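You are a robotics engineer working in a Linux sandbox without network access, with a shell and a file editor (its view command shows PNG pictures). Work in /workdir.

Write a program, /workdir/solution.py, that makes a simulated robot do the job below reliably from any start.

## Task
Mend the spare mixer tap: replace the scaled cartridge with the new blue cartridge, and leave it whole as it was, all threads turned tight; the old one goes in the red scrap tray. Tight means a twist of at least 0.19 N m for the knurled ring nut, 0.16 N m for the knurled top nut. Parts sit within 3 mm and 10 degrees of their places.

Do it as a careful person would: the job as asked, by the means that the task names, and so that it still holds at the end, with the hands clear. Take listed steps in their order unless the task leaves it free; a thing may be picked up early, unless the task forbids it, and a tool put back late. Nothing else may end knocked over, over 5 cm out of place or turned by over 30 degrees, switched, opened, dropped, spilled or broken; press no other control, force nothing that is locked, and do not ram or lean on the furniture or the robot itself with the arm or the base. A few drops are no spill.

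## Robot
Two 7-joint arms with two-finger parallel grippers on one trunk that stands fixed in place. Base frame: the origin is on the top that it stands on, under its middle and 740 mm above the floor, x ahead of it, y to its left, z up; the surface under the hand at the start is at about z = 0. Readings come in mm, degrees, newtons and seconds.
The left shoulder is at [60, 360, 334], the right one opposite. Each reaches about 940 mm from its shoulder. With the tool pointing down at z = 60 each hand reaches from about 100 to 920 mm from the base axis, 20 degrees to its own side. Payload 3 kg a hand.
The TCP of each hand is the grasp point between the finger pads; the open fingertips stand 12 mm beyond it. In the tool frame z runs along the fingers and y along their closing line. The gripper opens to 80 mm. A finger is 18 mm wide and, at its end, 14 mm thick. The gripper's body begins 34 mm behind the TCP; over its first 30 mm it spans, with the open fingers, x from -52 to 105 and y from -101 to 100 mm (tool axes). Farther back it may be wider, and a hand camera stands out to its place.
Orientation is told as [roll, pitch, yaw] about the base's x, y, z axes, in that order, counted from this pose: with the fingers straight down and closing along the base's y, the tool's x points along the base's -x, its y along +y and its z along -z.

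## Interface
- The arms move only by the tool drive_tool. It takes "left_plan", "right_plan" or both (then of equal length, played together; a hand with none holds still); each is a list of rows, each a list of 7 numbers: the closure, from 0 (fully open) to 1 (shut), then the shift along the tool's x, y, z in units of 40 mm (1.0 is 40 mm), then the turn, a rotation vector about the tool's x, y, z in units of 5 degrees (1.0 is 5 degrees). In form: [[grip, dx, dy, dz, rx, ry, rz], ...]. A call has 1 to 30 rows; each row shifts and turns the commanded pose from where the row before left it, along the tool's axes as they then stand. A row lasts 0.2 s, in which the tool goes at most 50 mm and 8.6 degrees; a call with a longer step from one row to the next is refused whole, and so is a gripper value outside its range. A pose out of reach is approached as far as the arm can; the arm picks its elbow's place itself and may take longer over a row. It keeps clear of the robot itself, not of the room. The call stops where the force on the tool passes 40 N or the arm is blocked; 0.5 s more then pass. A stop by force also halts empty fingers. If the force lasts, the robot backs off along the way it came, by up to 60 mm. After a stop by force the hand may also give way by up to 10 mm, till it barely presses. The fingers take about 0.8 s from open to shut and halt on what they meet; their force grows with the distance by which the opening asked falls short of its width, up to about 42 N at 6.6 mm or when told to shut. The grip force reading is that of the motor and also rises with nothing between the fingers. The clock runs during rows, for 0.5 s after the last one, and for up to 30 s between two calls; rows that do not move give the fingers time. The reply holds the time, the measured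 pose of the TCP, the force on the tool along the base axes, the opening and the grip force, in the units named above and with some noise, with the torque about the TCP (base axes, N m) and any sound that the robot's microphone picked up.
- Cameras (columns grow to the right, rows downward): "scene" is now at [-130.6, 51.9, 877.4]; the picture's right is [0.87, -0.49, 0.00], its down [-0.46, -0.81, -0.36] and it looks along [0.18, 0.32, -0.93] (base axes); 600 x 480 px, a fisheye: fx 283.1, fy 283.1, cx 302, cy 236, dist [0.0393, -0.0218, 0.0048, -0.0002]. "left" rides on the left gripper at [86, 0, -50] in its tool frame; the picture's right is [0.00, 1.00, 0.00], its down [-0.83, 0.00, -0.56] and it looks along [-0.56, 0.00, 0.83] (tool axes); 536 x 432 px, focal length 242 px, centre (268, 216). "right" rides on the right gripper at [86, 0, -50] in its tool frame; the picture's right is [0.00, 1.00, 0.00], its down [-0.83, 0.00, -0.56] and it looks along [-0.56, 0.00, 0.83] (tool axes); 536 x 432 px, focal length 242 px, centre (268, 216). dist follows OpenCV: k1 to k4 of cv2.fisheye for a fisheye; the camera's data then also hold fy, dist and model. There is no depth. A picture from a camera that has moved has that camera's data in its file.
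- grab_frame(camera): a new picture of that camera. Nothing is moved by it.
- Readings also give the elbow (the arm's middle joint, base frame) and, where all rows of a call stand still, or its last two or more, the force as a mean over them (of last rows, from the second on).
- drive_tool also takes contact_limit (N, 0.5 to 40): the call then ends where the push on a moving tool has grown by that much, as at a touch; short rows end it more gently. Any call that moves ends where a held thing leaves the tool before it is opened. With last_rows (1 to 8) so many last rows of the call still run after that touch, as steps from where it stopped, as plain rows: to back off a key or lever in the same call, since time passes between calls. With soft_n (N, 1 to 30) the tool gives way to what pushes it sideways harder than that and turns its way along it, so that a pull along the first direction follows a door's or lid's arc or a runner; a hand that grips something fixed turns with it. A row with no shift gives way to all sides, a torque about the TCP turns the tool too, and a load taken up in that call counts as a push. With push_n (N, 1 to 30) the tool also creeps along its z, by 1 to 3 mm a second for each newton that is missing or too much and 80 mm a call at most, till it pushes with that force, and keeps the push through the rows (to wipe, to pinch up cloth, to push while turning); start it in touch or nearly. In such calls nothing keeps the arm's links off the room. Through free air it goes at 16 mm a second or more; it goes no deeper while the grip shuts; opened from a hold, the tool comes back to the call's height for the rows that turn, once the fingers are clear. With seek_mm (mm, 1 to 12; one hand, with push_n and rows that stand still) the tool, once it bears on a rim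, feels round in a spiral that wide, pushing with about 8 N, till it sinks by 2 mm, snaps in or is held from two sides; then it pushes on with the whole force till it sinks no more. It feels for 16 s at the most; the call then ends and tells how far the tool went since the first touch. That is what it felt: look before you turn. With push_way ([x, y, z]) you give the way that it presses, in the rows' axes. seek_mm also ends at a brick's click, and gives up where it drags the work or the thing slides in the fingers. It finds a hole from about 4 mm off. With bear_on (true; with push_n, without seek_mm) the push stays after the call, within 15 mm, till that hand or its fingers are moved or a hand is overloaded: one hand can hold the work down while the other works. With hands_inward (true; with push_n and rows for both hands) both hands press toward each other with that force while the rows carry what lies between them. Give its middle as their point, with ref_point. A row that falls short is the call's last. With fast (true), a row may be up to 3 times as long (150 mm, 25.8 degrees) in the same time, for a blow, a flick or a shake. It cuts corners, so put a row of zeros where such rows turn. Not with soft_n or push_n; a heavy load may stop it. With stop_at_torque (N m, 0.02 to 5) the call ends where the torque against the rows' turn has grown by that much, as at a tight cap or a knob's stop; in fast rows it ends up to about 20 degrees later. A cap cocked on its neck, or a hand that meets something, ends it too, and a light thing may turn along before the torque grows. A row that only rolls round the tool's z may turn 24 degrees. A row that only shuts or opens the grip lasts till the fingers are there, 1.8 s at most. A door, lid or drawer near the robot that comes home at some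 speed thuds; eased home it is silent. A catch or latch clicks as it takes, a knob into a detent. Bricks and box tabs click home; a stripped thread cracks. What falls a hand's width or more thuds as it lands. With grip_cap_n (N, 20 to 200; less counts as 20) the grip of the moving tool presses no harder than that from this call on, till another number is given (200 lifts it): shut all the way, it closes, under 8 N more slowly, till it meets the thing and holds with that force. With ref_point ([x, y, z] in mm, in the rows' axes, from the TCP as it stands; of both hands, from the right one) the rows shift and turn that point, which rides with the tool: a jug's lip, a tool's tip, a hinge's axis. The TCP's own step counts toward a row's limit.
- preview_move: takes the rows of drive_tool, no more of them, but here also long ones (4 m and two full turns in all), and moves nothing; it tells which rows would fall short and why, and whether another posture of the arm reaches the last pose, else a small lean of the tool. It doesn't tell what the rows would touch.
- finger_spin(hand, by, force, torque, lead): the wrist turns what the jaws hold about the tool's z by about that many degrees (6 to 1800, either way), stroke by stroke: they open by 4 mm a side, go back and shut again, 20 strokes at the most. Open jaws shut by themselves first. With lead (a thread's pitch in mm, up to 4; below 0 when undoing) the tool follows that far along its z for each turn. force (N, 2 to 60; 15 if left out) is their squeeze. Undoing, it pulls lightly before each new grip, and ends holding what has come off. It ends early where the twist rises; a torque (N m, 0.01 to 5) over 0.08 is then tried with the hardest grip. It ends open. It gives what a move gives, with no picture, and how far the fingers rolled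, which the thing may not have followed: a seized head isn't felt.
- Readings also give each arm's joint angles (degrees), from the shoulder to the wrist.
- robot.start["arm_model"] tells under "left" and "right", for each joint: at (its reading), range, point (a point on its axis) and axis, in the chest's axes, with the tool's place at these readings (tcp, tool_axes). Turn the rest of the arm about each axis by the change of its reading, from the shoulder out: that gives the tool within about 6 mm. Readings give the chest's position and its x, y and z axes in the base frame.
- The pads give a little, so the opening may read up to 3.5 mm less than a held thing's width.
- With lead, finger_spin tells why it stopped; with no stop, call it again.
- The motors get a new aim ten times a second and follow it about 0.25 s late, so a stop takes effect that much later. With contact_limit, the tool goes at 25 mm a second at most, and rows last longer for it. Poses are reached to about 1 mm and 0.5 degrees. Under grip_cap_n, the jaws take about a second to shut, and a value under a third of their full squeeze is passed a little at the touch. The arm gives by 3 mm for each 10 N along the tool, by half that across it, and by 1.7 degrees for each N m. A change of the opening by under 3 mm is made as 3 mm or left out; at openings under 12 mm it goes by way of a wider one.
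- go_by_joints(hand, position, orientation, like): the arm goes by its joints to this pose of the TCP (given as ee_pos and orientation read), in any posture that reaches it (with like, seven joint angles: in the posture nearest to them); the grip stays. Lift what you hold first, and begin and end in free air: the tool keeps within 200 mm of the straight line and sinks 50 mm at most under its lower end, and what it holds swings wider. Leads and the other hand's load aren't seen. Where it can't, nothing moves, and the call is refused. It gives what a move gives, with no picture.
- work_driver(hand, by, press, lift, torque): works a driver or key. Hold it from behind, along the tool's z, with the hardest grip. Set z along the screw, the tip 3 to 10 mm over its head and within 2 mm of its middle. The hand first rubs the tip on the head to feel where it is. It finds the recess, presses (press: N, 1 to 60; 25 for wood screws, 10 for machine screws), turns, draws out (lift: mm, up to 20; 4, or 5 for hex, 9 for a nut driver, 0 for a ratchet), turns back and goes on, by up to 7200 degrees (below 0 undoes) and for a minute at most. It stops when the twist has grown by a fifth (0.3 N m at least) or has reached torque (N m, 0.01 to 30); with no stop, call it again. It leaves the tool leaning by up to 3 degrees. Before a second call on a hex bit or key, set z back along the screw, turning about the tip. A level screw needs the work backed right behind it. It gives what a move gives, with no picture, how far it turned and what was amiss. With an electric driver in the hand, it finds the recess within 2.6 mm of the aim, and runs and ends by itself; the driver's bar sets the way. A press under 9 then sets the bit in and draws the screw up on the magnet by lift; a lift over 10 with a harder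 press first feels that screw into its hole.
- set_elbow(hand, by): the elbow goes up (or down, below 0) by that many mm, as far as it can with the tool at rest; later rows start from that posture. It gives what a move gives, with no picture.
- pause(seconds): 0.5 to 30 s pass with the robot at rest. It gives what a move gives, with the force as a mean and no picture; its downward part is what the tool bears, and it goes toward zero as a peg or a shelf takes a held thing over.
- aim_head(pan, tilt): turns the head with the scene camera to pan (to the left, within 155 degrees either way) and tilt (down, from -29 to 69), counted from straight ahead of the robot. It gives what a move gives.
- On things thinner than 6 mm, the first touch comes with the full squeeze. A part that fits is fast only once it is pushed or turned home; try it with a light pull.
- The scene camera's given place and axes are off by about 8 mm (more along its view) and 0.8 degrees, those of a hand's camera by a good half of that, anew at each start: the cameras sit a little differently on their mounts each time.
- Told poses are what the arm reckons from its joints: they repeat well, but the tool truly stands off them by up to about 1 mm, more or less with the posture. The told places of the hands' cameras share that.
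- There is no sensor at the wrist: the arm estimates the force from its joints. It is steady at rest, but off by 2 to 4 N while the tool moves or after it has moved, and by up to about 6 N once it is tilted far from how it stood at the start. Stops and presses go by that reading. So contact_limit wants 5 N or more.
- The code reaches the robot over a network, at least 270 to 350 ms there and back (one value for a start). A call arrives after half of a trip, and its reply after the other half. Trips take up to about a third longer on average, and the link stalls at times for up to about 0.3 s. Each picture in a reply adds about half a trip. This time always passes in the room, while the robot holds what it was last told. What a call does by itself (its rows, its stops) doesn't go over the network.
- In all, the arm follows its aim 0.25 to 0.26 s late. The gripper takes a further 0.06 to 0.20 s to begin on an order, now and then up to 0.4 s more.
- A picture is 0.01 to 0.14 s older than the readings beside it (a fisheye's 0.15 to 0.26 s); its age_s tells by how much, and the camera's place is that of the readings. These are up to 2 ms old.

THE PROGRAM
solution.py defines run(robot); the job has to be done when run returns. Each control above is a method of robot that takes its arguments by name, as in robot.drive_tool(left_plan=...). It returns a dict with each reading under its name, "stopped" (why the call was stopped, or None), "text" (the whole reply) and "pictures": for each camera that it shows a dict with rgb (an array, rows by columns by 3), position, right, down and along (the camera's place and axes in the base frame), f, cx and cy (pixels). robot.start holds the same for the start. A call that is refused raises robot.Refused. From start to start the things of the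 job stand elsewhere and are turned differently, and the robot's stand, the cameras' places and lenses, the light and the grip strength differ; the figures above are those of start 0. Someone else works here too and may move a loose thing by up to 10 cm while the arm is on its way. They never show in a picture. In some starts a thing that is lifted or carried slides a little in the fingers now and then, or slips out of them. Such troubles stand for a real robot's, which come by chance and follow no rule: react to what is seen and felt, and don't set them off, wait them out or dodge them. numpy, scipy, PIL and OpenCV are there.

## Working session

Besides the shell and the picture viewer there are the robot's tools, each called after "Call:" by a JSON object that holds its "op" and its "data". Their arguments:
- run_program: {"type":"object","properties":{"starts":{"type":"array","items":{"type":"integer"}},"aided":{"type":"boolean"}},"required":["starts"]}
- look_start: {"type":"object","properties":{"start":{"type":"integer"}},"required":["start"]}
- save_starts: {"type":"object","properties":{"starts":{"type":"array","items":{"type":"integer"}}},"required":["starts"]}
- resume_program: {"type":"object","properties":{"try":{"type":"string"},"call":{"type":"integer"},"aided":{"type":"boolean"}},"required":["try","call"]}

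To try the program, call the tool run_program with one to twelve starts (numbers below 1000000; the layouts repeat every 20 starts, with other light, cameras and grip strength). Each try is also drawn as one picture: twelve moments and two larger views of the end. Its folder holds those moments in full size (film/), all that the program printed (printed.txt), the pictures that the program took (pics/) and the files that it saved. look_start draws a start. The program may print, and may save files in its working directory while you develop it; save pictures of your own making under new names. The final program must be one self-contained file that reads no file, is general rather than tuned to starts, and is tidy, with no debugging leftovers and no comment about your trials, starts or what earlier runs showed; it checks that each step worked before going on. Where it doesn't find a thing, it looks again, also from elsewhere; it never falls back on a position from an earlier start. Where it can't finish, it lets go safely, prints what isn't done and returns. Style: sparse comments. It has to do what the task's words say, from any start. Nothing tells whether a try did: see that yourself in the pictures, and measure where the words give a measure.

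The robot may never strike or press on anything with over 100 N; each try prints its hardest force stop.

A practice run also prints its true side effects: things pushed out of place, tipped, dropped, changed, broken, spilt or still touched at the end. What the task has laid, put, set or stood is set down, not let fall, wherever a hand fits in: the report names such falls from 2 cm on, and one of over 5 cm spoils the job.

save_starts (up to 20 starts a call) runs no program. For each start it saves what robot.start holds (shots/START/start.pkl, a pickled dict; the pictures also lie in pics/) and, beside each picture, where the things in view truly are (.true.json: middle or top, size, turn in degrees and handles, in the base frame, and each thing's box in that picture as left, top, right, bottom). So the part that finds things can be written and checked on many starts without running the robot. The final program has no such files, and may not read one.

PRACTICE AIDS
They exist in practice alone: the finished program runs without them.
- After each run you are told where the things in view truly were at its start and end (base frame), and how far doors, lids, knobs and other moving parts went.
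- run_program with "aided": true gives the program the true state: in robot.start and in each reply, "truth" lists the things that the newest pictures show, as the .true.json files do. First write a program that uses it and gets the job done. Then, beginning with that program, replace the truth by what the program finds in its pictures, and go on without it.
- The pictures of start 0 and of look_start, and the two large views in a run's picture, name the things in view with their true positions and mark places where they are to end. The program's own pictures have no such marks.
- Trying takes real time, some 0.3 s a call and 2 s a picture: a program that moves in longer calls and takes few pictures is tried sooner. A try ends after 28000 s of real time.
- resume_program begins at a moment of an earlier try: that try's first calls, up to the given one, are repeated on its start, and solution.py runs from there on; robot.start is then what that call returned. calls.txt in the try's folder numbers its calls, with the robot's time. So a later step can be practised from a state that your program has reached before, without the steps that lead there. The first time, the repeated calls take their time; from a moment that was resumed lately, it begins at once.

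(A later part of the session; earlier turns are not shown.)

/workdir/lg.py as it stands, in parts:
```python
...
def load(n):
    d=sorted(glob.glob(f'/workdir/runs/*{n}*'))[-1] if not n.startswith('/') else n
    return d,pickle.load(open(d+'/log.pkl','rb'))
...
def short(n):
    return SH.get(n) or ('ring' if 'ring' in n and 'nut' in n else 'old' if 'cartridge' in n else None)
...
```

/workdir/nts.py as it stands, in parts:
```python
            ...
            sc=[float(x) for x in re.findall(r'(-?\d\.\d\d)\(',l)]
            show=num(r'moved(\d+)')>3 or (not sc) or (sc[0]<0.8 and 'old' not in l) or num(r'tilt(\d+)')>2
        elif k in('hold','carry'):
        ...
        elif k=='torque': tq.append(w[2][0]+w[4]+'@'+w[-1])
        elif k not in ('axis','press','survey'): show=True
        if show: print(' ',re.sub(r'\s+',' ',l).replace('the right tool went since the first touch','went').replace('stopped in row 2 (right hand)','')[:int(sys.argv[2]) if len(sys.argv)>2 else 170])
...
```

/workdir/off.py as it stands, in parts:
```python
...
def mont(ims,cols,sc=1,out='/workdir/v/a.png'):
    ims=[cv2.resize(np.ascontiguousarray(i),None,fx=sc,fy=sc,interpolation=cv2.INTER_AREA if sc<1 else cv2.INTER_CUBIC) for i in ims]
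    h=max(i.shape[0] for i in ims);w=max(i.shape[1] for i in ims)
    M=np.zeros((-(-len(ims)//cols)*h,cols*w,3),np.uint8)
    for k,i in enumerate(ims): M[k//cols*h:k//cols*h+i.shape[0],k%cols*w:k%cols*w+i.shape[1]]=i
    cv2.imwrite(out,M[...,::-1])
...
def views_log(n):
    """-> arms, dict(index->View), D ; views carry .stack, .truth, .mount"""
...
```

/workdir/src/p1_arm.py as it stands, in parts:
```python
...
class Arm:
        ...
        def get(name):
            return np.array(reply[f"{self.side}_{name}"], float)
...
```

Call:
{"op": "run_program", "data": {"starts": [82,87,93,90,94,95,96,97,98,99], "aided": true}}

```text
start 82: the program ran to its end; ended at 1004 s after 545 calls; force stops 0; side effects: none; picture: runs/033_start82/film.png
truly, at the start (base frame, mm): loose chrome lever middle [282.0, 385.0, 125.0], turned -90.0 degrees; chrome dome middle [282.0, 345.0, 103.0], turned -90.0 degrees; knurled top nut middle [282.0, 345.0, 141.0], turned -90.0 degrees; vent tube middle [462.0, 83.0, 51.0], turned 90.0 degrees; vent tube middle [462.0, 145.0, 51.0], turned 90.0 degrees; vent tube middle [462.0, 207.0, 51.0], turned 90.0 degrees; baby bottle leaflet middle [631.0, -105.0, 133.0], turned -90.0 degrees; vent stand middle [462.0, 145.0, 23.0], turned -90.0 degrees; yellow baby bottle middle [357.0, 117.0, 55.0], turned -50.0 degrees; tap leaflet middle [628.0, 493.0, 133.0], turned -90.0 degrees; green baby bottle middle [357.0, 200.0, 55.0], turned -70.0 degrees; red scrap tray middle [282.0, 585.0, 13.0], turned -90.0 degrees; bottle holder middle [357.0, -105.0, 16.0], turned -90.0 degrees; teat middle [247.0, 51.0, 19.0], turned 90.0 degrees; green hood middle [247.0, -27.0, 23.0], turned 90.0 degrees; pink collar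 middle [247.0, 129.0, 10.0], turned 90.0 degrees
truly, at the end (base frame, mm): loose chrome lever middle [281.0, 384.0, 125.0], turned -88.0 degrees; chrome dome middle [282.0, 345.0, 103.0], turned -87.0 degrees; knurled top nut middle [282.0, 345.0, 141.0], turned 91.0 degrees; scaled cartridge middle [279.0, 585.0, 40.0], turned -45.0 degrees; red scrap tray middle [282.0, 585.0, 13.0], turned -90.0 degrees; coffee pot ring middle [172.0, 910.0, 6.0], turned 90.0 degrees; pan support middle [347.0, 900.0, 22.0], turned -70.0 degrees; baby bottle leaflet middle [631.0, -105.0, 133.0], turned -90.0 degrees; pink baby bottle middle [357.0, -330.0, 55.0], turned -90.0 degrees; bottle holder middle [357.0, -105.0, 16.0], turned -90.0 degrees; vent tube middle [462.0, 83.0, 51.0], turned 90.0 degrees
The tap is mended.

start 87: the program ran to its end; ended at 792 s after 466 calls; force stops 0; side effects: none; picture: runs/033_start87/film.png
truly, at the start (base frame, mm): blue cartridge middle [384.0, 281.0, 36.0], turned 162.0 degrees; loose chrome lever middle [282.0, 385.0, 125.0], turned -90.0 degrees; chrome dome middle [282.0, 345.0, 103.0], turned -90.0 degrees; knurled top nut middle [282.0, 345.0, 141.0], turned -90.0 degrees; tap leaflet middle [560.0, 505.0, 133.0], turned -81.0 degrees; vent tube middle [462.0, 83.0, 51.0], turned 90.0 degrees; vent tube middle [462.0, 145.0, 51.0], turned 90.0 degrees; vent tube middle [462.0, 207.0, 51.0], turned 90.0 degrees; vent stand middle [462.0, 145.0, 23.0], turned -90.0 degrees; yellow baby bottle middle [357.0, 117.0, 55.0], turned -50.0 degrees; baby bottle leaflet middle [631.0, -105.0, 133.0], turned -90.0 degrees; green baby bottle middle [357.0, 200.0, 55.0], turned -70.0 degrees
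truly, at the end (base frame, mm): blue cartridge middle [280.0, 346.0, 107.0], turned -91.0 degrees; loose chrome lever middle [282.0, 385.0, 123.0], turned -91.0 degrees; chrome dome middle [282.0, 345.0, 103.0], turned -89.0 degrees; knurled top nut middle [180.0, 250.0, 8.0], turned -86.0 degrees; scaled cartridge middle [206.0, 569.0, 40.0], turned -26.0 degrees; mend scrap top [208.0, 570.0, 4.0], turned 87.0 degrees; yellow hood middle [247.0, 207.0, 23.0], turned 90.0 degrees; green baby bottle middle [357.0, 200.0, 55.0], turned -70.0 degrees; yellow baby bottle middle [357.0, 117.0, 55.0], turned -50.0 degrees; pink collar middle [247.0, 129.0, 10.0], turned 90.0 degrees; vent tube middle [462.0, 207.0, 51.0], turned 90.0 degrees; vent tube middle [462.0, 145.0, 51.0], turned 90.0 degrees; teat middle [247.0, 51.0, 19.0], turned 90.0 degrees; vent tube middle [462.0, 83.0, 51.0], turned 90.0 degrees; vent stand middle [462.0, 145.0, 23.0], turned -90.0 degrees; green hood middle [247.0, -27.0, 23.0], turned 90.0 degrees
Stopped: the top nut cannot be reached. Not done: fitting the top nut; checking the tray

start 93: the program ran to its end; ended at 1158 s after 720 calls; force stops 0; side effects: none; picture: runs/033_start93/film.png
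truly, at the start (base frame, mm): loose chrome lever middle [282.0, 385.0, 125.0], turned -90.0 degrees; chrome dome middle [282.0, 345.0, 103.0], turned -90.0 degrees; knurled top nut middle [282.0, 345.0, 141.0], turned -90.0 degrees; mend scrap top [282.0, 585.0, 4.0], turned -90.0 degrees; vent tube middle [462.0, 83.0, 51.0], turned 90.0 degrees; vent tube middle [462.0, 145.0, 51.0], turned 90.0 degrees; vent tube middle [462.0, 207.0, 51.0], turned 90.0 degrees; baby bottle leaflet middle [631.0, -105.0, 133.0], turned -90.0 degrees; tap leaflet middle [512.0, 494.0, 133.0], turned -75.0 degrees; vent stand middle [462.0, 145.0, 23.0], turned -90.0 degrees; yellow baby bottle middle [357.0, 117.0, 55.0], turned -50.0 degrees; green baby bottle middle [357.0, 200.0, 55.0], turned -70.0 degrees; red scrap tray middle [282.0, 585.0, 13.0], turned -90.0 degrees
truly, at the end (base frame, mm): loose chrome lever middle [285.0, 384.0, 125.0], turned -94.0 degrees; chrome dome middle [282.0, 345.0, 103.0], turned -79.0 degrees; knurled top nut middle [282.0, 345.0, 141.0], turned -127.0 degrees; scaled cartridge middle [281.0, 587.0, 40.0], turned 46.0 degrees; red scrap tray middle [282.0, 585.0, 13.0], turned -90.0 degrees; coffee pot ring middle [172.0, 910.0, 6.0], turned 90.0 degrees; pan support middle [347.0, 900.0, 22.0], turned -70.0 degrees; tap leaflet middle [512.0, 494.0, 133.0], turned -75.0 degrees; baby bottle leaflet middle [631.0, -105.0, 133.0], turned -90.0 degrees; pink baby bottle middle [357.0, -330.0, 55.0], turned -90.0 degrees; bottle holder middle [357.0, -105.0, 16.0], turned -90.0 degrees; vent tube middle [462.0, 83.0, 51.0], turned 90.0 degrees
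The tap is mended.

start 90: the program ran to its end; ended at 394 s after 246 calls; force stops 0; side effects: none; picture: runs/033_start90/film.png
truly, at the start (base frame, mm): blue cartridge middle [199.0, 222.0, 36.0], turned -51.0 degrees; loose chrome lever middle [232.0, 135.0, 125.0], turned -90.0 degrees; chrome dome middle [232.0, 95.0, 103.0], turned -90.0 degrees; knurled top nut middle [232.0, 95.0, 141.0], turned -90.0 degrees; mend scrap top [232.0, 335.0, 4.0], turned -90.0 degrees; vent tube middle [412.0, -43.0, 51.0], turned 90.0 degrees; tap leaflet middle [580.0, 278.0, 133.0], turned -89.0 degrees; vent tube middle [412.0, -105.0, 51.0], turned 90.0 degrees; pan support middle [297.0, 650.0, 22.0], turned -70.0 degrees; vent tube middle [412.0, -167.0, 51.0], turned 90.0 degrees; vent stand middle [412.0, -105.0, 23.0], turned -90.0 degrees; green baby bottle middle [307.0, -50.0, 55.0], turned -70.0 degrees; yellow baby bottle middle [307.0, -133.0, 55.0], turned -50.0 degrees; red scrap tray middle [232.0, 335.0, 13.0], turned -90.0 degrees
truly, at the end (base frame, mm): blue cartridge middle [199.0, 222.0, 36.0], turned -51.0 degrees; loose chrome lever middle [394.0, 132.0, 8.0], turned -148.0 degrees; knurled ring nut middle [139.0, 160.0, 8.0], turned -92.0 degrees; chrome dome middle [330.0, 200.0, 14.0], turned 113.0 degrees; knurled top nut middle [131.0, 71.0, 8.0], turned 173.0 degrees; scaled cartridge middle [230.0, 317.0, 40.0], turned -25.0 degrees; mend scrap top [232.0, 335.0, 4.0], turned -90.0 degrees; red scrap tray middle [232.0, 335.0, 13.0], turned -90.0 degrees; tap leaflet middle [580.0, 278.0, 133.0], turned -89.0 degrees; green baby bottle middle [307.0, -50.0, 55.0], turned -70.0 degrees; yellow hood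 middle [197.0, -43.0, 23.0], turned 90.0 degrees; pan support middle [297.0, 650.0, 22.0], turned -70.0 degrees; yellow baby bottle middle [307.0, -133.0, 55.0], turned -50.0 degrees; vent stand middle [412.0, -105.0, 23.0], turned -90.0 degrees
Stopped: the new cartridge cannot be reached. Not done: fitting the new cartridge; fitting the ring nut; fitting the dome; fitting the lever; fitting the top nut; checking the tray

start 94: the program ran to its end; ended at 234 s after 139 calls; force stops 0; side effects: none; picture: runs/033_start94/film.png
truly, at the start (base frame, mm): blue cartridge middle [178.0, 169.0, 36.0], turned -108.0 degrees; loose chrome lever middle [282.0, 85.0, 125.0], turned -90.0 degrees; chrome dome middle [282.0, 45.0, 103.0], turned -90.0 degrees; knurled top nut middle [282.0, 45.0, 141.0], turned -90.0 degrees; mend scrap top [282.0, 285.0, 4.0], turned -90.0 degrees; vent tube middle [462.0, -93.0, 51.0], turned 90.0 degrees; vent tube middle [462.0, -155.0, 51.0], turned 90.0 degrees; vent tube middle [462.0, -217.0, 51.0], turned 90.0 degrees; tap leaflet middle [559.0, 195.0, 133.0], turned -106.0 degrees; vent stand middle [462.0, -155.0, 23.0], turned -90.0 degrees; pan support middle [347.0, 600.0, 22.0], turned -70.0 degrees; green baby bottle middle [357.0, -100.0, 55.0], turned -70.0 degrees; yellow baby bottle middle [357.0, -183.0, 55.0], turned -50.0 degrees; baby bottle leaflet middle [631.0, -405.0, 133.0], turned -90.0 degrees; red scrap tray middle [282.0, 285.0, 13.0], turned -90.0 degrees
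truly, at the end (base frame, mm): blue cartridge middle [178.0, 169.0, 36.0], turned -108.0 degrees; loose chrome lever middle [282.0, 85.0, 123.0], turned -90.0 degrees; chrome dome middle [282.0, 45.0, 103.0], turned -90.0 degrees; knurled top nut middle [380.0, 302.0, 8.0], turned 32.0 degrees; scaled cartridge middle [281.0, 45.0, 107.0], turned -90.0 degrees; mend scrap top [282.0, 285.0, 4.0], turned -90.0 degrees; yellow hood middle [247.0, -93.0, 23.0], turned 90.0 degrees; green baby bottle middle [357.0, -100.0, 55.0], turned -70.0 degrees; vent tube middle [462.0, -93.0, 51.0], turned 90.0 degrees; yellow baby bottle middle [357.0, -183.0, 55.0], turned -50.0 degrees; pink collar middle [247.0, -171.0, 10.0], turned 90.0 degrees; red scrap tray middle [282.0, 285.0, 13.0], turned -90.0 degrees; vent stand middle [462.0, -155.0, 23.0], turned -90.0 degrees; tap leaflet middle [559.0, 195.0, 133.0], turned -106.0 degrees; vent tube middle [462.0, -217.0, 51.0], turned 90.0 degrees; teat middle [247.0, -249.0, 19.0], turned 90.0 degrees
Stopped: the lever was missed. Not done: taking off the lever; taking off the dome; taking off the ring nut; putting the old cartridge in the tray; fitting the new cartridge; fitting the ring nut; fitting the dome; fitting the lever; fitting the top nut; checking the tray

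start 95: the program ran to its end; ended at 846 s after 486 calls; force stops 0; side effects: none; picture: runs/033_start95/film.png
truly, at the start (base frame, mm): blue cartridge middle [332.0, 225.0, 36.0], turned -28.0 degrees; loose chrome lever middle [282.0, 135.0, 125.0], turned -90.0 degrees; chrome dome middle [282.0, 95.0, 103.0], turned -90.0 degrees; knurled top nut middle [282.0, 95.0, 141.0], turned -90.0 degrees; mend scrap top [282.0, 335.0, 4.0], turned -90.0 degrees; vent tube middle [462.0, -43.0, 51.0], turned 90.0 degrees; tap leaflet middle [612.0, 122.0, 133.0], turned -90.0 degrees; vent tube middle [462.0, -105.0, 51.0], turned 90.0 degrees; green baby bottle middle [357.0, -50.0, 55.0], turned -70.0 degrees; vent tube middle [462.0, -167.0, 51.0], turned 90.0 degrees; vent stand middle [462.0, -105.0, 23.0], turned -90.0 degrees; pan support middle [347.0, 650.0, 22.0], turned -70.0 degrees; yellow baby bottle middle [357.0, -133.0, 55.0], turned -50.0 degrees; red scrap tray middle [282.0, 335.0, 13.0], turned -90.0 degrees; yellow hood middle [247.0, -43.0, 23.0], turned 90.0 degrees
truly, at the end (base frame, mm): loose chrome lever middle [284.0, 134.0, 125.0], turned -93.0 degrees; chrome dome middle [282.0, 95.0, 103.0], turned -90.0 degrees; knurled top nut middle [282.0, 95.0, 141.0], turned 132.0 degrees; scaled cartridge middle [279.0, 332.0, 40.0], turned -80.0 degrees; mend scrap top [282.0, 335.0, 4.0], turned -90.0 degrees; red scrap tray middle [282.0, 335.0, 13.0], turned -90.0 degrees; pan support middle [347.0, 650.0, 22.0], turned -70.0 degrees; tap leaflet middle [612.0, 122.0, 133.0], turned -90.0 degrees; coffee pot ring middle [172.0, 660.0, 6.0], turned 90.0 degrees
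The tap is mended.

start 96: the program ran to its end; ended at 475 s after 271 calls; force stops 0; side effects: none; picture: runs/033_start96/film.png
truly, at the start (base frame, mm): blue cartridge middle [380.0, -20.0, 36.0], turned -36.0 degrees; loose chrome lever middle [282.0, 85.0, 125.0], turned -90.0 degrees; chrome dome middle [282.0, 45.0, 103.0], turned -90.0 degrees; knurled top nut middle [282.0, 45.0, 141.0], turned -90.0 degrees; mend scrap top [151.0, 208.0, 4.0], turned 8.0 degrees; vent tube middle [462.0, -93.0, 51.0], turned 90.0 degrees; vent tube middle [462.0, -155.0, 51.0], turned 90.0 degrees; vent tube middle [462.0, -217.0, 51.0], turned 90.0 degrees; tap leaflet middle [534.0, 196.0, 133.0], turned -90.0 degrees; vent stand middle [462.0, -155.0, 23.0], turned -90.0 degrees; green baby bottle middle [357.0, -100.0, 55.0], turned -70.0 degrees; pan support middle [347.0, 600.0, 22.0], turned -70.0 degrees; yellow baby bottle middle [357.0, -183.0, 55.0], turned -50.0 degrees; baby bottle leaflet middle [631.0, -405.0, 133.0], turned -90.0 degrees
truly, at the end (base frame, mm): blue cartridge middle [380.0, -20.0, 36.0], turned -36.0 degrees; loose chrome lever middle [281.0, 233.0, 8.0], turned 43.0 degrees; knurled ring nut middle [370.0, 191.0, 8.0], turned -97.0 degrees; chrome dome middle [150.0, 62.0, 14.0], turned 157.0 degrees; knurled top nut middle [280.0, 331.0, 8.0], turned -87.0 degrees; scaled cartridge middle [152.0, 206.0, 40.0], turned -49.0 degrees; mend scrap top [151.0, 208.0, 4.0], turned 8.0 degrees; vent tube middle [462.0, -93.0, 51.0], turned 90.0 degrees; tap leaflet middle [534.0, 196.0, 133.0], turned -90.0 degrees; green baby bottle middle [357.0, -100.0, 55.0], turned -70.0 degrees; vent tube middle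 [462.0, -155.0, 51.0], turned 90.0 degrees; yellow hood middle [247.0, -93.0, 23.0], turned 90.0 degrees; yellow baby bottle middle [357.0, -183.0, 55.0], turned -50.0 degrees; vent stand middle [462.0, -155.0, 23.0], turned -90.0 degrees; vent tube middle [462.0, -217.0, 51.0], turned 90.0 degrees; red scrap tray middle [151.0, 208.0, 13.0], turned 8.0 degrees
Stopped: the new cartridge cannot be reached. Not done: fitting the new cartridge; fitting the ring nut; fitting the dome; fitting the lever; fitting the top nut; checking the tray

start 97: the program ran to its end; ended at 894 s after 527 calls; force stops 0; side effects: none; picture: runs/033_start97/film.png
truly, at the start (base frame, mm): blue cartridge middle [162.0, 236.0, 36.0], turned -117.0 degrees; loose chrome lever middle [282.0, 85.0, 125.0], turned -90.0 degrees; chrome dome middle [282.0, 45.0, 103.0], turned -90.0 degrees; knurled top nut middle [282.0, 45.0, 141.0], turned -90.0 degrees; mend scrap top [282.0, 285.0, 4.0], turned -90.0 degrees; vent tube middle [462.0, -93.0, 51.0], turned 90.0 degrees; tap leaflet middle [532.0, 188.0, 133.0], turned -100.0 degrees; vent tube middle [462.0, -155.0, 51.0], turned 90.0 degrees; green baby bottle middle [357.0, -100.0, 55.0], turned -70.0 degrees; pan support middle [347.0, 600.0, 22.0], turned -70.0 degrees; vent tube middle [462.0, -217.0, 51.0], turned 90.0 degrees; vent stand middle [462.0, -155.0, 23.0], turned -90.0 degrees; yellow baby bottle middle [357.0, -183.0, 55.0], turned -50.0 degrees
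truly, at the end (base frame, mm): loose chrome lever middle [284.0, 84.0, 125.0], turned -93.0 degrees; chrome dome middle [282.0, 45.0, 103.0], turned -91.0 degrees; knurled top nut middle [282.0, 45.0, 141.0], turned -61.0 degrees; scaled cartridge middle [280.0, 281.0, 40.0], turned -81.0 degrees; mend scrap top [282.0, 285.0, 4.0], turned -90.0 degrees; tap leaflet middle [532.0, 188.0, 133.0], turned -100.0 degrees; red scrap tray middle [282.0, 285.0, 13.0], turned -90.0 degrees; pan support middle [347.0, 600.0, 22.0], turned -70.0 degrees; vent tube middle [462.0, -93.0, 51.0], turned 90.0 degrees; green baby bottle middle [357.0, -100.0, 55.0], turned -70.0 degrees; yellow hood middle [247.0, -93.0, 23.0], turned 90.0 degrees; coffee pot ring middle [172.0, 610.0, 6.0], turned 90.0 degrees
The tap is mended.

start 98: the program ran to its end; ended at 914 s after 513 calls; force stops 0; side effects: none; picture: runs/033_start98/film.png
truly, at the start (base frame, mm): blue cartridge middle [228.0, 262.0, 36.0], turned -125.0 degrees; loose chrome lever middle [232.0, 35.0, 125.0], turned -90.0 degrees; chrome dome middle [232.0, -5.0, 103.0], turned -90.0 degrees; knurled top nut middle [232.0, -5.0, 141.0], turned -90.0 degrees; mend scrap top [212.0, 157.0, 4.0], turned -4.0 degrees; tap leaflet middle [562.0, 29.0, 133.0], turned -88.0 degrees; vent tube middle [412.0, -143.0, 51.0], turned 90.0 degrees; vent tube middle [412.0, -205.0, 51.0], turned 90.0 degrees; pan support middle [297.0, 550.0, 22.0], turned -70.0 degrees; vent tube middle [412.0, -267.0, 51.0], turned 90.0 degrees; red scrap tray middle [212.0, 157.0, 13.0], turned -4.0 degrees
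truly, at the end (base frame, mm): loose chrome lever middle [235.0, 34.0, 125.0], turned -94.0 degrees; chrome dome middle [232.0, -5.0, 103.0], turned -90.0 degrees; knurled top nut middle [232.0, -5.0, 141.0], turned -135.0 degrees; scaled cartridge middle [200.0, 155.0, 40.0], turned -39.0 degrees; mend scrap top [212.0, 157.0, 4.0], turned -4.0 degrees; red scrap tray middle [212.0, 157.0, 13.0], turned -4.0 degrees; tap leaflet middle [562.0, 29.0, 133.0], turned -88.0 degrees; green baby bottle middle [307.0, -150.0, 55.0], turned -70.0 degrees; vent tube middle [412.0, -143.0, 51.0], turned 90.0 degrees; yellow hood middle [197.0, -143.0, 23.0], turned 90.0 degrees; vent tube middle [412.0, -205.0, 51.0], turned 90.0 degrees; yellow baby bottle middle [307.0, -233.0, 55.0], turned -50.0 degrees; vent stand middle [412.0, -205.0, 23.0], turned -90.0 degrees; pink collar middle [197.0, -221.0, 10.0], turned 90.0 degrees; pan support middle [297.0, 550.0, 22.0], turned -70.0 degrees
The tap is mended.

start 99: the program ran to its end; ended at 792 s after 486 calls; force stops 18, the hardest at 45 N; side effects: none; picture: runs/033_start99/film.png
truly, at the start (base frame, mm): blue cartridge middle [126.0, 201.0, 36.0], turned 10.0 degrees; loose chrome lever middle [282.0, 85.0, 125.0], turned -90.0 degrees; chrome dome middle [282.0, 45.0, 103.0], turned -90.0 degrees; knurled top nut middle [282.0, 45.0, 141.0], turned -90.0 degrees; mend scrap top [282.0, 285.0, 4.0], turned -90.0 degrees; vent tube middle [462.0, -93.0, 51.0], turned 90.0 degrees; tap leaflet middle [558.0, 229.0, 133.0], turned -88.0 degrees; vent tube middle [462.0, -155.0, 51.0], turned 90.0 degrees; green baby bottle middle [357.0, -100.0, 55.0], turned -70.0 degrees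; vent tube middle [462.0, -217.0, 51.0], turned 90.0 degrees; pan support middle [347.0, 600.0, 22.0], turned -70.0 degrees; vent stand middle [462.0, -155.0, 23.0], turned -90.0 degrees; yellow baby bottle middle [357.0, -183.0, 55.0], turned -50.0 degrees
truly, at the end (base frame, mm): loose chrome lever middle [283.0, 85.0, 123.0], turned -90.0 degrees; chrome dome middle [282.0, 45.0, 103.0], turned -90.0 degrees; knurled top nut middle [282.0, 45.0, 145.0], turned 30.0 degrees; scaled cartridge middle [281.0, 282.0, 40.0], turned -83.0 degrees; mend scrap top [282.0, 285.0, 4.0], turned -90.0 degrees; yellow hood middle [247.0, -93.0, 23.0], turned 90.0 degrees; green baby bottle middle [357.0, -100.0, 55.0], turned -70.0 degrees; vent tube middle [462.0, -93.0, 51.0], turned 90.0 degrees; yellow baby bottle middle [357.0, -183.0, 55.0], turned -50.0 degrees; pink collar middle [247.0, -171.0, 10.0], turned 90.0 degrees; vent tube middle [462.0, -155.0, 51.0], turned 90.0 degrees; red scrap tray middle [282.0, 285.0, 13.0], turned -90.0 degrees; vent stand middle [462.0, -155.0, 23.0], turned -90.0 degrees; tap leaflet middle [558.0, 229.0, 133.0], turned -88.0 degrees; teat middle [247.0, -249.0, 19.0], turned 90.0 degrees; green hood middle [247.0, -327.0, 23.0], turned 90.0 degrees
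Stopped: the arm did not get where it was sent. Not done: fitting the top nut; checking the tray
```

```bash
cd /workdir; sed -i "s/re.findall(r'(-?\\\\d\\\\.\\\\d\\\\d)\\\\(',l)/re.findall(r'(-?\\\\d\\\\.\\\\d\\\\d)p',l)/; s/elif k=='torque': tq.*/elif k=='torque': tq.append(str(l.count('True')))/; s/'axis','press','survey'/'axis','press','survey','wood','red','blue'/; s/sc\[0\]<0.8 and/sc[0]<0.75 and/" nts.py; python3 nts.py 033 210
```

```text
== /033_start82
  231 go False 
  242 hold old cartridge l at[281.5 345.5 119.7] lean30 w24.8 inhand[-6.3 -0.5 11. ] tilt0 
  283 hold new cartridge l at[159.7 578.5 49.2] lean30 w24.8 inhand[-5.7 0.4 11.9] tilt0 
  397 carry dome r at[282.3 344.9 177.5] lean0 w50.5 inhand[ 0.3 0.1 11.5] tilt1 
  399 lower dome h3.3 d[0.7 0.2] F[-1.4 -1.7 2.1] 
  400 seek dome h3.4 d[-0.2 -0.7] F[ 0. -0.1 0.1] went: [-0.8, -0.9, 0.2] | : it sank and bears again, or is held from two sides; the commanded pose is now the measured one
  402 lower dome h3.0 d[-0.1 -0. ] F[-0.4 -1. 0.4] 
  431 carry lever r at[281.6 345.1 169.7] lean-0 w37.2 inhand[-1. 0.4 7.7] tilt2 
  432 lower lever h13.7 d[-0.2 0.1] F[-0.7 -0.1 0.7] 
  433 seek lever h0.8 d[-0.6 -0.3] F[-0.6 -0.5 1.6] went: [-0.3, -0.7, -12.7] | : it sank and bears again, or is held from two sides; the commanded pose is now the measured one
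  T 3 3 3 3
== /033_start87
  230 go False 
  242 hold old cartridge l at[281.3 345.3 119.6] lean30 w25.0 inhand[-6.4 -0.3 10.8] tilt0 
  303 go True 
  T 3 3
== /033_start90
  132 bar 105 err 15 0.46
  T 
== /033_start93
  169 carry lever r at[160.4 179.5 74.5] lean0 w37.2 inhand[ 0.3 0.2 10.5] tilt9 
  260 hold old cartridge l at[282.5 345.6 120.6] lean30 w24.8 inhand[-6. 0.5 12.3] tilt0 
  302 hold new cartridge l at[124.3 561.3 49.1] lean30 w24.8 inhand[-7. 0.3 11.1] tilt0 
  313 lower new cartridge h28.2 d[-0.1 0. ] F[-1.1 -3.3 -0.1] 
  314 seek new cartridge h0.1 d[-1.1 0.1] F[ 1.4 -3.9 -1. ] the left tool went since the first touch: [-0.9, 0.2, 0.1] | stopped in row 2 (left hand): it sank and bears again, or is held from two sides; the comma
  408 spy dome v1 1.02p0e[-0. -0.1] 0.60p0e[102.9 87.1] 0.49p0e[17.7 6.6] moved57 tilt0
  462 hold lever r at[159. 180.8 14.9] lean-0 w37.2 inhand[ 1.9 -0.2 6.9] tilt0 
  471 carry lever r at[282. 345. 169.5] lean-0 w37.0 inhand[1. 0.2 9.5] tilt3 
  472 lower lever h13.3 d[-0.3 1.1] F[ 0.2 -1.3 1.6] 
  473 seek lever h1.1 d[-0.1 0.8] F[ 0.1 -2.3 2.2] went: [-0.1, -0.5, -12.4] | : it sank and bears again, or is held from two sides; the commanded pose is now the measured one
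  T 3 3 2 1 1 2 3
== /033_start94
  130 bar 347 err -103 0.42
  T 
== /033_start95
  116 carry top nut r at[430.7 100.3 74.5] lean0 w22.7 inhand[ 0.6 -0.5 8.5] tilt1 
  118 down top nut 2.8
  129 bar 104 err 14 0.34
  228 carry old cartridge r at[280.3 332.8 132.8] lean-0 w24.8 inhand[ 0.4 -0.4 14.8] tilt0 
  230 down old cartridge 2.2
  429 carry top nut r at[282.4 95.3 169.3] lean0 w22.7 inhand[-0.7 0. 8.3] tilt1 
  430 lower top nut h1.6 d[ 0. -0.] F[ 1. -2.7 0.8] 
  T 3 3 3 3
== /033_start96
  184 carry dome r at[149.8 61.1 82.1] lean-0 w50.5 inhand[-0.7 -0.5 11.1] tilt0 
  186 down dome 2.3
  T 
== /033_start97
  118 carry top nut r at[ 99.1 120.1 73.9] lean0 w22.6 inhand[-0.9 -0.4 8.9] tilt0 
  120 down top nut 3.0
  131 bar 104 err 14 0.43
  211 carry ring nut r at[370.1 210.3 74.4] lean-0 w45.1 inhand[ 0.1 -0.3 6.4] tilt2 
  405 hold lever r at[139.3 69.7 14.4] lean0 w36.9 inhand[-2. -0.3 6.4] tilt0 
  414 lower lever h14.1 d[ 0.2 -0.4] F[0.1 1.3 0.6] 
  415 seek lever h-0.2 d[-0.8 -1.7] F[-0.1 1.8 0.9] went: [-0.3, -1.2, -13.9] | : it sank and bears again, or is held from two sides; the commanded pose is now the measured one
  T 3 3 3 2
== /033_start98
  116 carry top nut r at[319.9 230.2 74.2] lean0 w22.6 inhand[-0.9 0.2 8.2] tilt0 
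  118 down top nut 2.1
  395 carry lever r at[232.1 -5.4 169.9] lean-0 w37.1 inhand[0.6 0.2 9.9] tilt4 
  T 3 3 1 3 3
== /033_start99
  116 dropped top nut r at[281.5 44.5 177.9] lean0 w0.0 inhand[ 3.2 3.1 30.9] tilt33 stopped in row 5 (right hand): the held thing left the tool; the commanded pose is now the measured one
  121 standing top nut 7.3
  452 carry top nut r at[281.4 44.9 169.1] lean-0 w22.4 inhand[-0.4 0.4 10.1] tilt0 
  453 lower top nut h3.4 d[ 0.3 -0.2] F[-1.1 0.2 0.7] 
  454 seek top nut h3.3 d[ 0.3 -0.2] F[-1.7 1.4 1.2] went: [0.0, -0.1, -0.1] | : it sank and bears again, or is held from two sides; the commanded pose is now the measured one
  456 lower top nut h3.3 d[ 0.3 -0.2] F[-1.7 0.1 1.5] 
  460 go False : the force on the tool passed its limit at 40 N (the readings are from after the stop); the commanded pose is now the me
  463 go False : the force on the tool passed its limit at 43 N (the readings are from after the stop); the commanded pose is now the me
  466 go False : the force on the tool passed its limit at 43 N (the readings are from after the stop); the commanded pose is now the me
  469 go False : the force on the tool passed its limit at 41 N (the readings are from after the stop); the commanded pose is now the me
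  473 go False : the force on the tool passed its limit at 42 N (the readings are from after the stop); the commanded pose is now the me
  476 go False : the force on the tool passed its limit at 45 N (the readings are from after the stop); the commanded pose is now the me
  479 go False : the force on the tool passed its limit at 45 N (the readings are from after the stop); the commanded pose is now the me
  482 go False : the force on the tool passed its limit at 41 N (the readings are from after the stop); the commanded pose is now the me
  T 3 3
```

```bash
cd /workdir; cat > t16.py <<'E'
from lg import *
for n in sys.argv[1:]:
    d,D=load(n); L=D['log']; last=None; out=[]
    for i,e in enumerate(L):
        if e['call']=='grab_frame' and any('install' in s or 'check' in s for s in e['stack']):
            T={short(t['name']):t for t in e['reply'].get('truth',[]) if short(t['name'])}
            s=' '.join(f"{k}{T[k]['yaw']:.0f}" for k in ('new','lev') if k in T and T[k]['centre'][2]>90 and T[k]['centre'][2]<128)
            if s and s!=last: out.append(f"{[x for x in e['stack'] if 'install' in x or 'check' in x][0][8:12]}:{s}"); last=s
    print(n,' | '.join(out))
E
python3 t16.py 033_start82 033_start87 033_start93 033_start95 033_start97 033_start98 033_start99 031_start49 031_start52; grep -h "lug\|bar" runs/033_start9[3578]/notes.txt | tr '\n' ';'
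```

```text
033_start82 ring:new-90 | leve:new-93 lev-93 | ay:new-90 lev-88
033_start87 ring:new-90 | leve:new-91 lev-91
033_start93 ring:new-87 | leve:new-93 lev-93 | ay:new-93 lev-94
033_start95 ring:new-93 | leve:new-92 lev-92 | ay:new-92 lev-93
033_start97 ring:new-89 | leve:new-92 lev-95 | ay:new-92 lev-93
033_start98 ring:new-89 | leve:new-93 lev-93 | ay:new-93 lev-94
033_start99 ring:new-90 | leve:new-90 lev-90
031_start49 ring:new-89 | leve:new-89 lev-89 | leve:new-89 | leve:new-90 lev-90
031_start52 ring:new-90 | leve:new-90 lev-90
153 bar 91 err 1 0.55;175 bar 146 err -0 0.58;289 lug 214 err -2 0.00;456 bar 146 err -0 0.64;488 bar 88 err 1 0.59;129 bar 104 err 14 0.34;149 bar 166 err 0 0.60;245 lug 240 err -2 0.00;368 bar 166 err 0 0.58;396 bar 448 err -0 0.71;131 bar 104 err 14 0.43;154 bar 242 err 0 0.72;255 lug 152 err -1 0.00;380 bar 242 err -0 0.72;392 bar 243 err 1 0.63;399 bar 242 err -0 0.60;428 bar 446 err 1 0.78;130 bar 90 err 1 0.55;150 bar 314 err -0 0.44;248 lug 144 err -1 0.00;382 bar 314 err -0 0.50;407 bar 446 err -1 0.68;
```

```bash
cd /workdir; cat off.py | head -70; cat > t17.py <<'E'
from off import *
ims=[]
for n in ('033_start90','033_start94','033_start95','033_start97'):
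    A,V,D=views_log(n)
    v=next(v for v in V.values() if 'lever_angle' in v.stack); ims.append(v.rgb)
mont(ims,2,1.3)
E
python3 t17.py
```

```text
"""offline helpers"""
import pickle,glob,json,sys,time,os
import numpy as np,cv2
exec(''.join(open(f).read() for f in sorted(glob.glob('/workdir/src/p[0-9]*.py'))))
def loadpic(f):
    j=json.load(open(f[:-4]+'.json')); j['rgb']=cv2.imread(f)[...,::-1].copy(); return j
class Rb: pass
def arms_of(start,d):
    r=Rb(); r.start=dict(start); r.start['pictures']={s:loadpic(f'{d}/pics/000_{s}.png') for s in ('left','right')}
    A={s:Arm(r,s) for s in ('left','right')}
    for a in A.values(): a.pair=list(A.values())
    return A
def survey(d):
    D=pickle.load(open(d+'/data.pkl','rb')); A=arms_of(D['start'],d); V=[]
    for s in D['shots']:
        [a.read(s['reply']) for a in A.values()]; v=View(s['pic'],A[s['side']]); v.tag=s['tag']; v.reply=s['reply']; V.append(v)
    return A,V,D['truth']
SURV=sorted(glob.glob('/workdir/runs/019_*')+glob.glob('/workdir/runs/020_*'))
def mont(ims,cols,sc=1,out='/workdir/v/a.png'):
    ims=[cv2.resize(np.ascontiguousarray(i),None,fx=sc,fy=sc,interpolation=cv2.INTER_AREA if sc<1 else cv2.INTER_CUBIC) for i in ims]
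    h=max(i.shape[0] for i in ims);w=max(i.shape[1] for i in ims)
    M=np.zeros((-(-len(ims)//cols)*h,cols*w,3),np.uint8)
    for k,i in enumerate(ims): M[k//cols*h:k//cols*h+i.shape[0],k%cols*w:k%cols*w+i.shape[1]]=i
    cv2.imwrite(out,M[...,::-1])
def draw(v,pieces,sc=3,box_=None,col=(0,255,0),im=None,pad=25):
    e,s,w,n=trace(v,pieces,2)
    if im is None: im=cv2.resize(v.rgb,None,fx=sc,fy=sc,interpolation=cv2.INTER_CUBIC)
    for p in w: cv2.circle(im,tuple(np.round((p+0.5)*sc-0.5).astype(int)),1 if sc>3 else 0,col,-1)
    if box_ is None: return im
    c=(w.min(0)+w.max(0))/2 if len(w) else v.size/2
    return cv2.getRectSubPix(im,(box_[0]*sc,box_[1]*sc),tuple(map(float,c*sc)))
import lg
def views_log(n):
    """-> arms, dict(index->View), D ; views carry .stack, .truth, .mount"""
    d,D=lg.load(n); A=arms_of(D['start'],d); V={}
    for i,e in enumerate(D['log']):
        r=e.get('reply')
        if not r: continue
        if 'left_ee_pos' in r:
            for a in A.values(): a.read(r)
        if 'pic' in e:
            p=dict(e['pic']); p['rgb']=cv2.imdecode(p['rgb'],1)
            v=View(p,A[e['kw']['camera']]); v.stack='/'.join(e['stack']); v.truth={t['name']:t for t in r.get('truth',[])}; v.mount=e['mount']; v.i=i
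            V[i]=v; v.arm.mount=e['mount']
    return A,V,D
```

View /workdir/v/a.png

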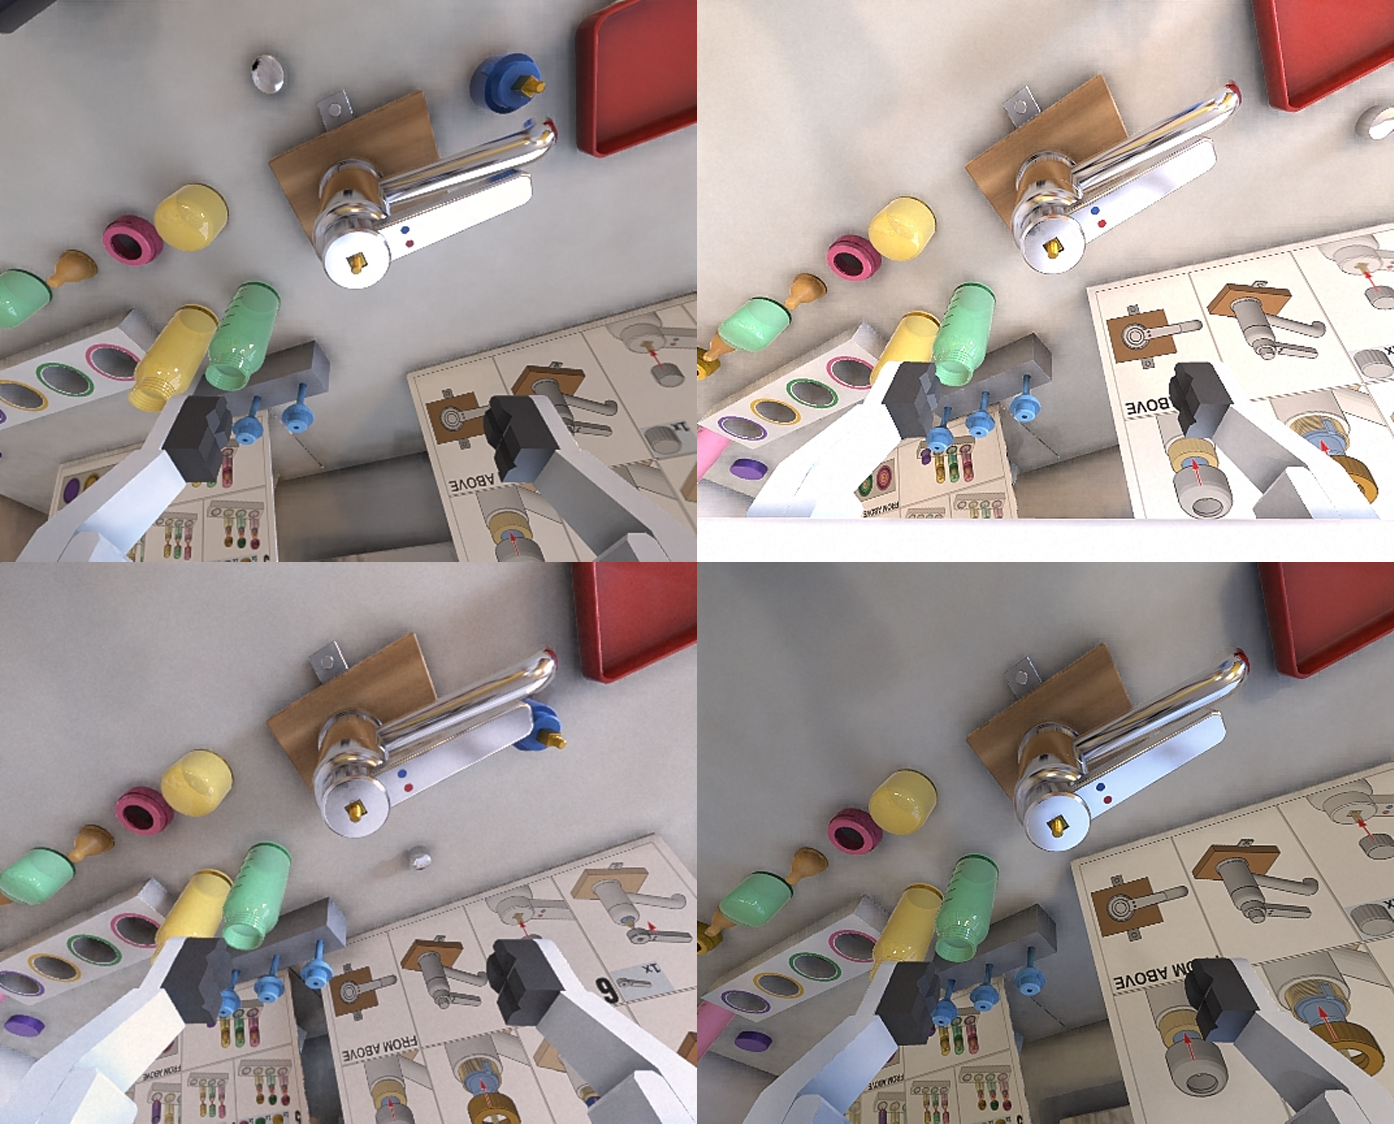

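```bash
cd /workdir
cat hm.py; python3 lg.py 033_start87 -40 0 | cut -c1-150 | grep -v LOOK | awk '{print}' | tail -32; python3 lg.py 033_start90 -14 0 | cut -c1-150;  python3 lg.py 033_start96 -14 0 | cut -c1-150
```

```text
from off import *
ims=[]
for n in sys.argv[1:]:
    d,D=lg.load(n); H=D['heights']; im=cv2.applyColorMap(np.clip(H*255/300,0,255).astype(np.uint8),cv2.COLORMAP_TURBO)[...,::-1].copy(); im[H==0]=255
    ims.append(im[::-1,::-1][:,20:-30])
    
ims+=[cv2.resize(cv2.imread(lg.load(n)[0]+'/film/'+sorted(os.listdir(lg.load(n)[0]+'/film'))[2])[:,60:580,::-1],(234,180)) for n in sys.argv[1:]]
mont(ims,len(sys.argv)-1,1.7)
430 prev install:lever/fit_on:lever/reaches/course/can ok
431 prev install:lever/fit_on:lever/go/course/can ok
432 746s r install:lever/fit_on:lever/go/follow [280.4 345.3 281. ] y90 w37.1 F[-1 -3  0] T0.14 
433 748s r install:lever/fit_on:lever/go/follow [281.2 345.1 172.7] y90 w37.1 F[ 0 -1  2] T0.04 
434 750s r install:lever/fit_on:lever/settle [280.8 345.1 169.3] y90 w37.1 F[ 2 -3  2] T0.22 
435 751s r install:lever/fit_on:lever/settle [281.3 346.2 169.2] y90 w37.1 F[-1 -3  1] T0.13 
436 753s r install:lever/fit_on:lever/settle [281.9 345.2 168.7] y90 w37.1 F[ 0 -2  2] T0.10 
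438 758s r install:lever/fit_on:lever/lower:lever/feel/move [281.1 345.  131. ] y90 w37.1 F[0 0 5] T0.24 
439 759s r install:lever/fit_on:lever/open [281.2 345.  129.1] y90 w49.3 F[ 0 -1  2] T0.32 
440 761s r install:lever/fit_on:lever/move [281.3 344.9 175.3] y90 w49.3 F[ 1 -1  0] T0.18 
441 762s r install:lever/make_fast:lever/standing:lever/over_tap/move [281.1 345.3 176. ] y90 w49.3 F[ 0 -1  1] T0.14 
442 763s r install:lever/make_fast:lever/standing:lever/over_tap [281.1 345.3 175.9] y90 w16.3 F[ 0 -1  1] T0.14 
443 765s r install:lever/make_fast:lever/standing:lever/feel/move [280.7 345.3 153.1] y90 w16.3 F[ 0 -1  3] T0.21 
444 767s r install:lever/make_fast:lever/standing:lever/feel/move [280.8 345.4 145.2] y90 w16.3 F[-1 -3  6] T0.11 
445 768s r install:lever/make_fast:lever/standing:lever/move [280.4 344.8 176. ] y90 w16.3 F[1 0 2] T0.07 
446 770s r install:lever/make_fast:lever/lever_angle/over_tap [280.7 345.2 176.5] y90 w80.0 F[ 0 -1  3] T0.07 
447 771s r install:lever/make_fast:lever/lever_angle/move [280.3 345.7 236.8] y90 w80.0 F[-2 -1  0] T0.03 
448 772s r install:lever/make_fast:lever/lever_angle/look [280.1 345.8 236.6] y90 w80.0 F[-3 -1  0] T0.03 
450 774s r install:top nut/take:top nut/search:top nut/views_of/open [280.1 345.8 236.6] y90 w80.0 F[-2 -1  0] T0.04 
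451 prev op nut/take:top nut/search:top nut/views_of/reaches/course/can NO
452 prev op nut/take:top nut/search:top nut/views_of/reaches/course/can ok
453 prev all:top nut/take:top nut/search:top nut/views_of/go/course/can NO
454 prev all:top nut/take:top nut/search:top nut/views_of/go/course/can ok
455 780s r install:top nut/take:top nut/search:top nut/views_of/go/follow [146.7 170.4 156.2] y-111 w80.0 F[ 2 -1  2] T0.11 
456 781s r install:top nut/take:top nut/search:top nut/views_of/go/follow [147.1 170.1 152.2] y-112 w80.0 F[ 2 -2  0] T0.33 
457 782s r install:top nut/take:top nut/search:top nut/views_of/look [147.1 170.2 152.5] y-112 w80.0 F[ 2 -2  0] T0.35 
459 prev op nut/take:top nut/search:top nut/views_of/reaches/course/can ok
460 prev all:top nut/take:top nut/search:top nut/views_of/go/course/can ok
461 788s r install:top nut/take:top nut/search:top nut/views_of/go/follow [265.6 249.3 201.8] y-1 w80.0 F[ 2 -1  2] T0.23 
462 789s r install:top nut/take:top nut/search:top nut/views_of/look [264.7 248.9 201.9] y-1 w80.0 F[ 0 -1  2] T0.24 
464 791s r withdraw/open [264.7 248.9 201.9] y-1 w80.0 F[ 0 -1  2] T0.25 
465 792s r withdraw/move [264.5 248.9 222.2] y-1 w80.0 F[-1 -1  0] T0.04 
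232 prev new cartridge/search:new cartridge/views_of/reaches/course/can NO
233 prev new cartridge/search:new cartridge/views_of/reaches/course/can ok
234 prev take:new cartridge/search:new cartridge/views_of/go/course/can NO
235 prev take:new cartridge/search:new cartridge/views_of/go/course/can ok
236 387s r dge/take:new cartridge/search:new cartridge/views_of/go/follow [287.  215.3 150. ] y-4 w79.5 F[-1 -1  1] T-0.11 
237 388s r artridge/take:new cartridge/search:new cartridge/views_of/look [286.9 215.3 150. ] y-4 w79.5 F[-2  0  2] T-0.11 
238 LOOK artridge/take:new cartridge/search:new cartridge/views_of/look new[199 222  36]y-51t0 lev[394 132   8]y-148t0 dome[330 200  14]y113t0 nut[131
239 prev new cartridge/search:new cartridge/views_of/reaches/course/can ok
240 prev take:new cartridge/search:new cartridge/views_of/go/course/can ok
241 390s r dge/take:new cartridge/search:new cartridge/views_of/go/follow [270.4 271.6 149.8] y37 w79.5 F[1 0 1] T-0.06 
242 392s r artridge/take:new cartridge/search:new cartridge/views_of/look [270.3 271.6 149.7] y37 w79.5 F[1 0 2] T0.02 
243 LOOK artridge/take:new cartridge/search:new cartridge/views_of/look new[199 222  36]y-51t0 lev[394 132   8]y-148t0 dome[330 200  14]y113t0 nut[131
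244 393s r withdraw/open [270.3 271.6 149.7] y37 w79.5 F[1 0 2] T0.01 
245 394s r withdraw/move [270.3 270.9 220.4] y37 w79.5 F[0 0 0] T-0.07 
257 462s r artridge/take:new cartridge/search:new cartridge/views_of/open [151.8 205.8 113. ] y99 w79.4 F[-1  1  0] T-0.06 
258 prev new cartridge/search:new cartridge/views_of/reaches/course/can ok
259 prev take:new cartridge/search:new cartridge/views_of/go/course/can ok
260 465s r dge/take:new cartridge/search:new cartridge/views_of/go/follow [317.1  40.  150.5] y137 w79.4 F[-1  0  1] T0.00 
261 466s r artridge/take:new cartridge/search:new cartridge/views_of/look [316.8  40.3 150.2] y137 w79.4 F[-1  0  1] T-0.01 
262 LOOK artridge/take:new cartridge/search:new cartridge/views_of/look new[380 -20  36]y-36t0 lev[281 233   8]y43t0 ring[370 191   8]y-97t0 dome[150 
263 prev new cartridge/search:new cartridge/views_of/reaches/course/can ok
264 prev take:new cartridge/search:new cartridge/views_of/go/course/can ok
265 470s r dge/take:new cartridge/search:new cartridge/views_of/go/follow [377.   67.  151.3] y92 w79.4 F[-1  0  1] T0.06 
266 471s r dge/take:new cartridge/search:new cartridge/views_of/go/follow [377.2  67.8 149.5] y92 w79.4 F[1 0 0] T0.09 
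267 472s r artridge/take:new cartridge/search:new cartridge/views_of/look [377.2  67.8 149.6] y92 w79.4 F[1 0 0] T0.10 
268 LOOK artridge/take:new cartridge/search:new cartridge/views_of/look new[380 -20  36]y-36t0 lev[281 233   8]y43t0 ring[370 191   8]y-97t0 dome[150 
269 474s r withdraw/open [377.2  67.8 149.6] y92 w79.4 F[1 0 0] T0.12 
270 475s r withdraw/move [376.8  67.4 219.5] y92 w79.4 F[ 0  1 -1] T0.09 
```

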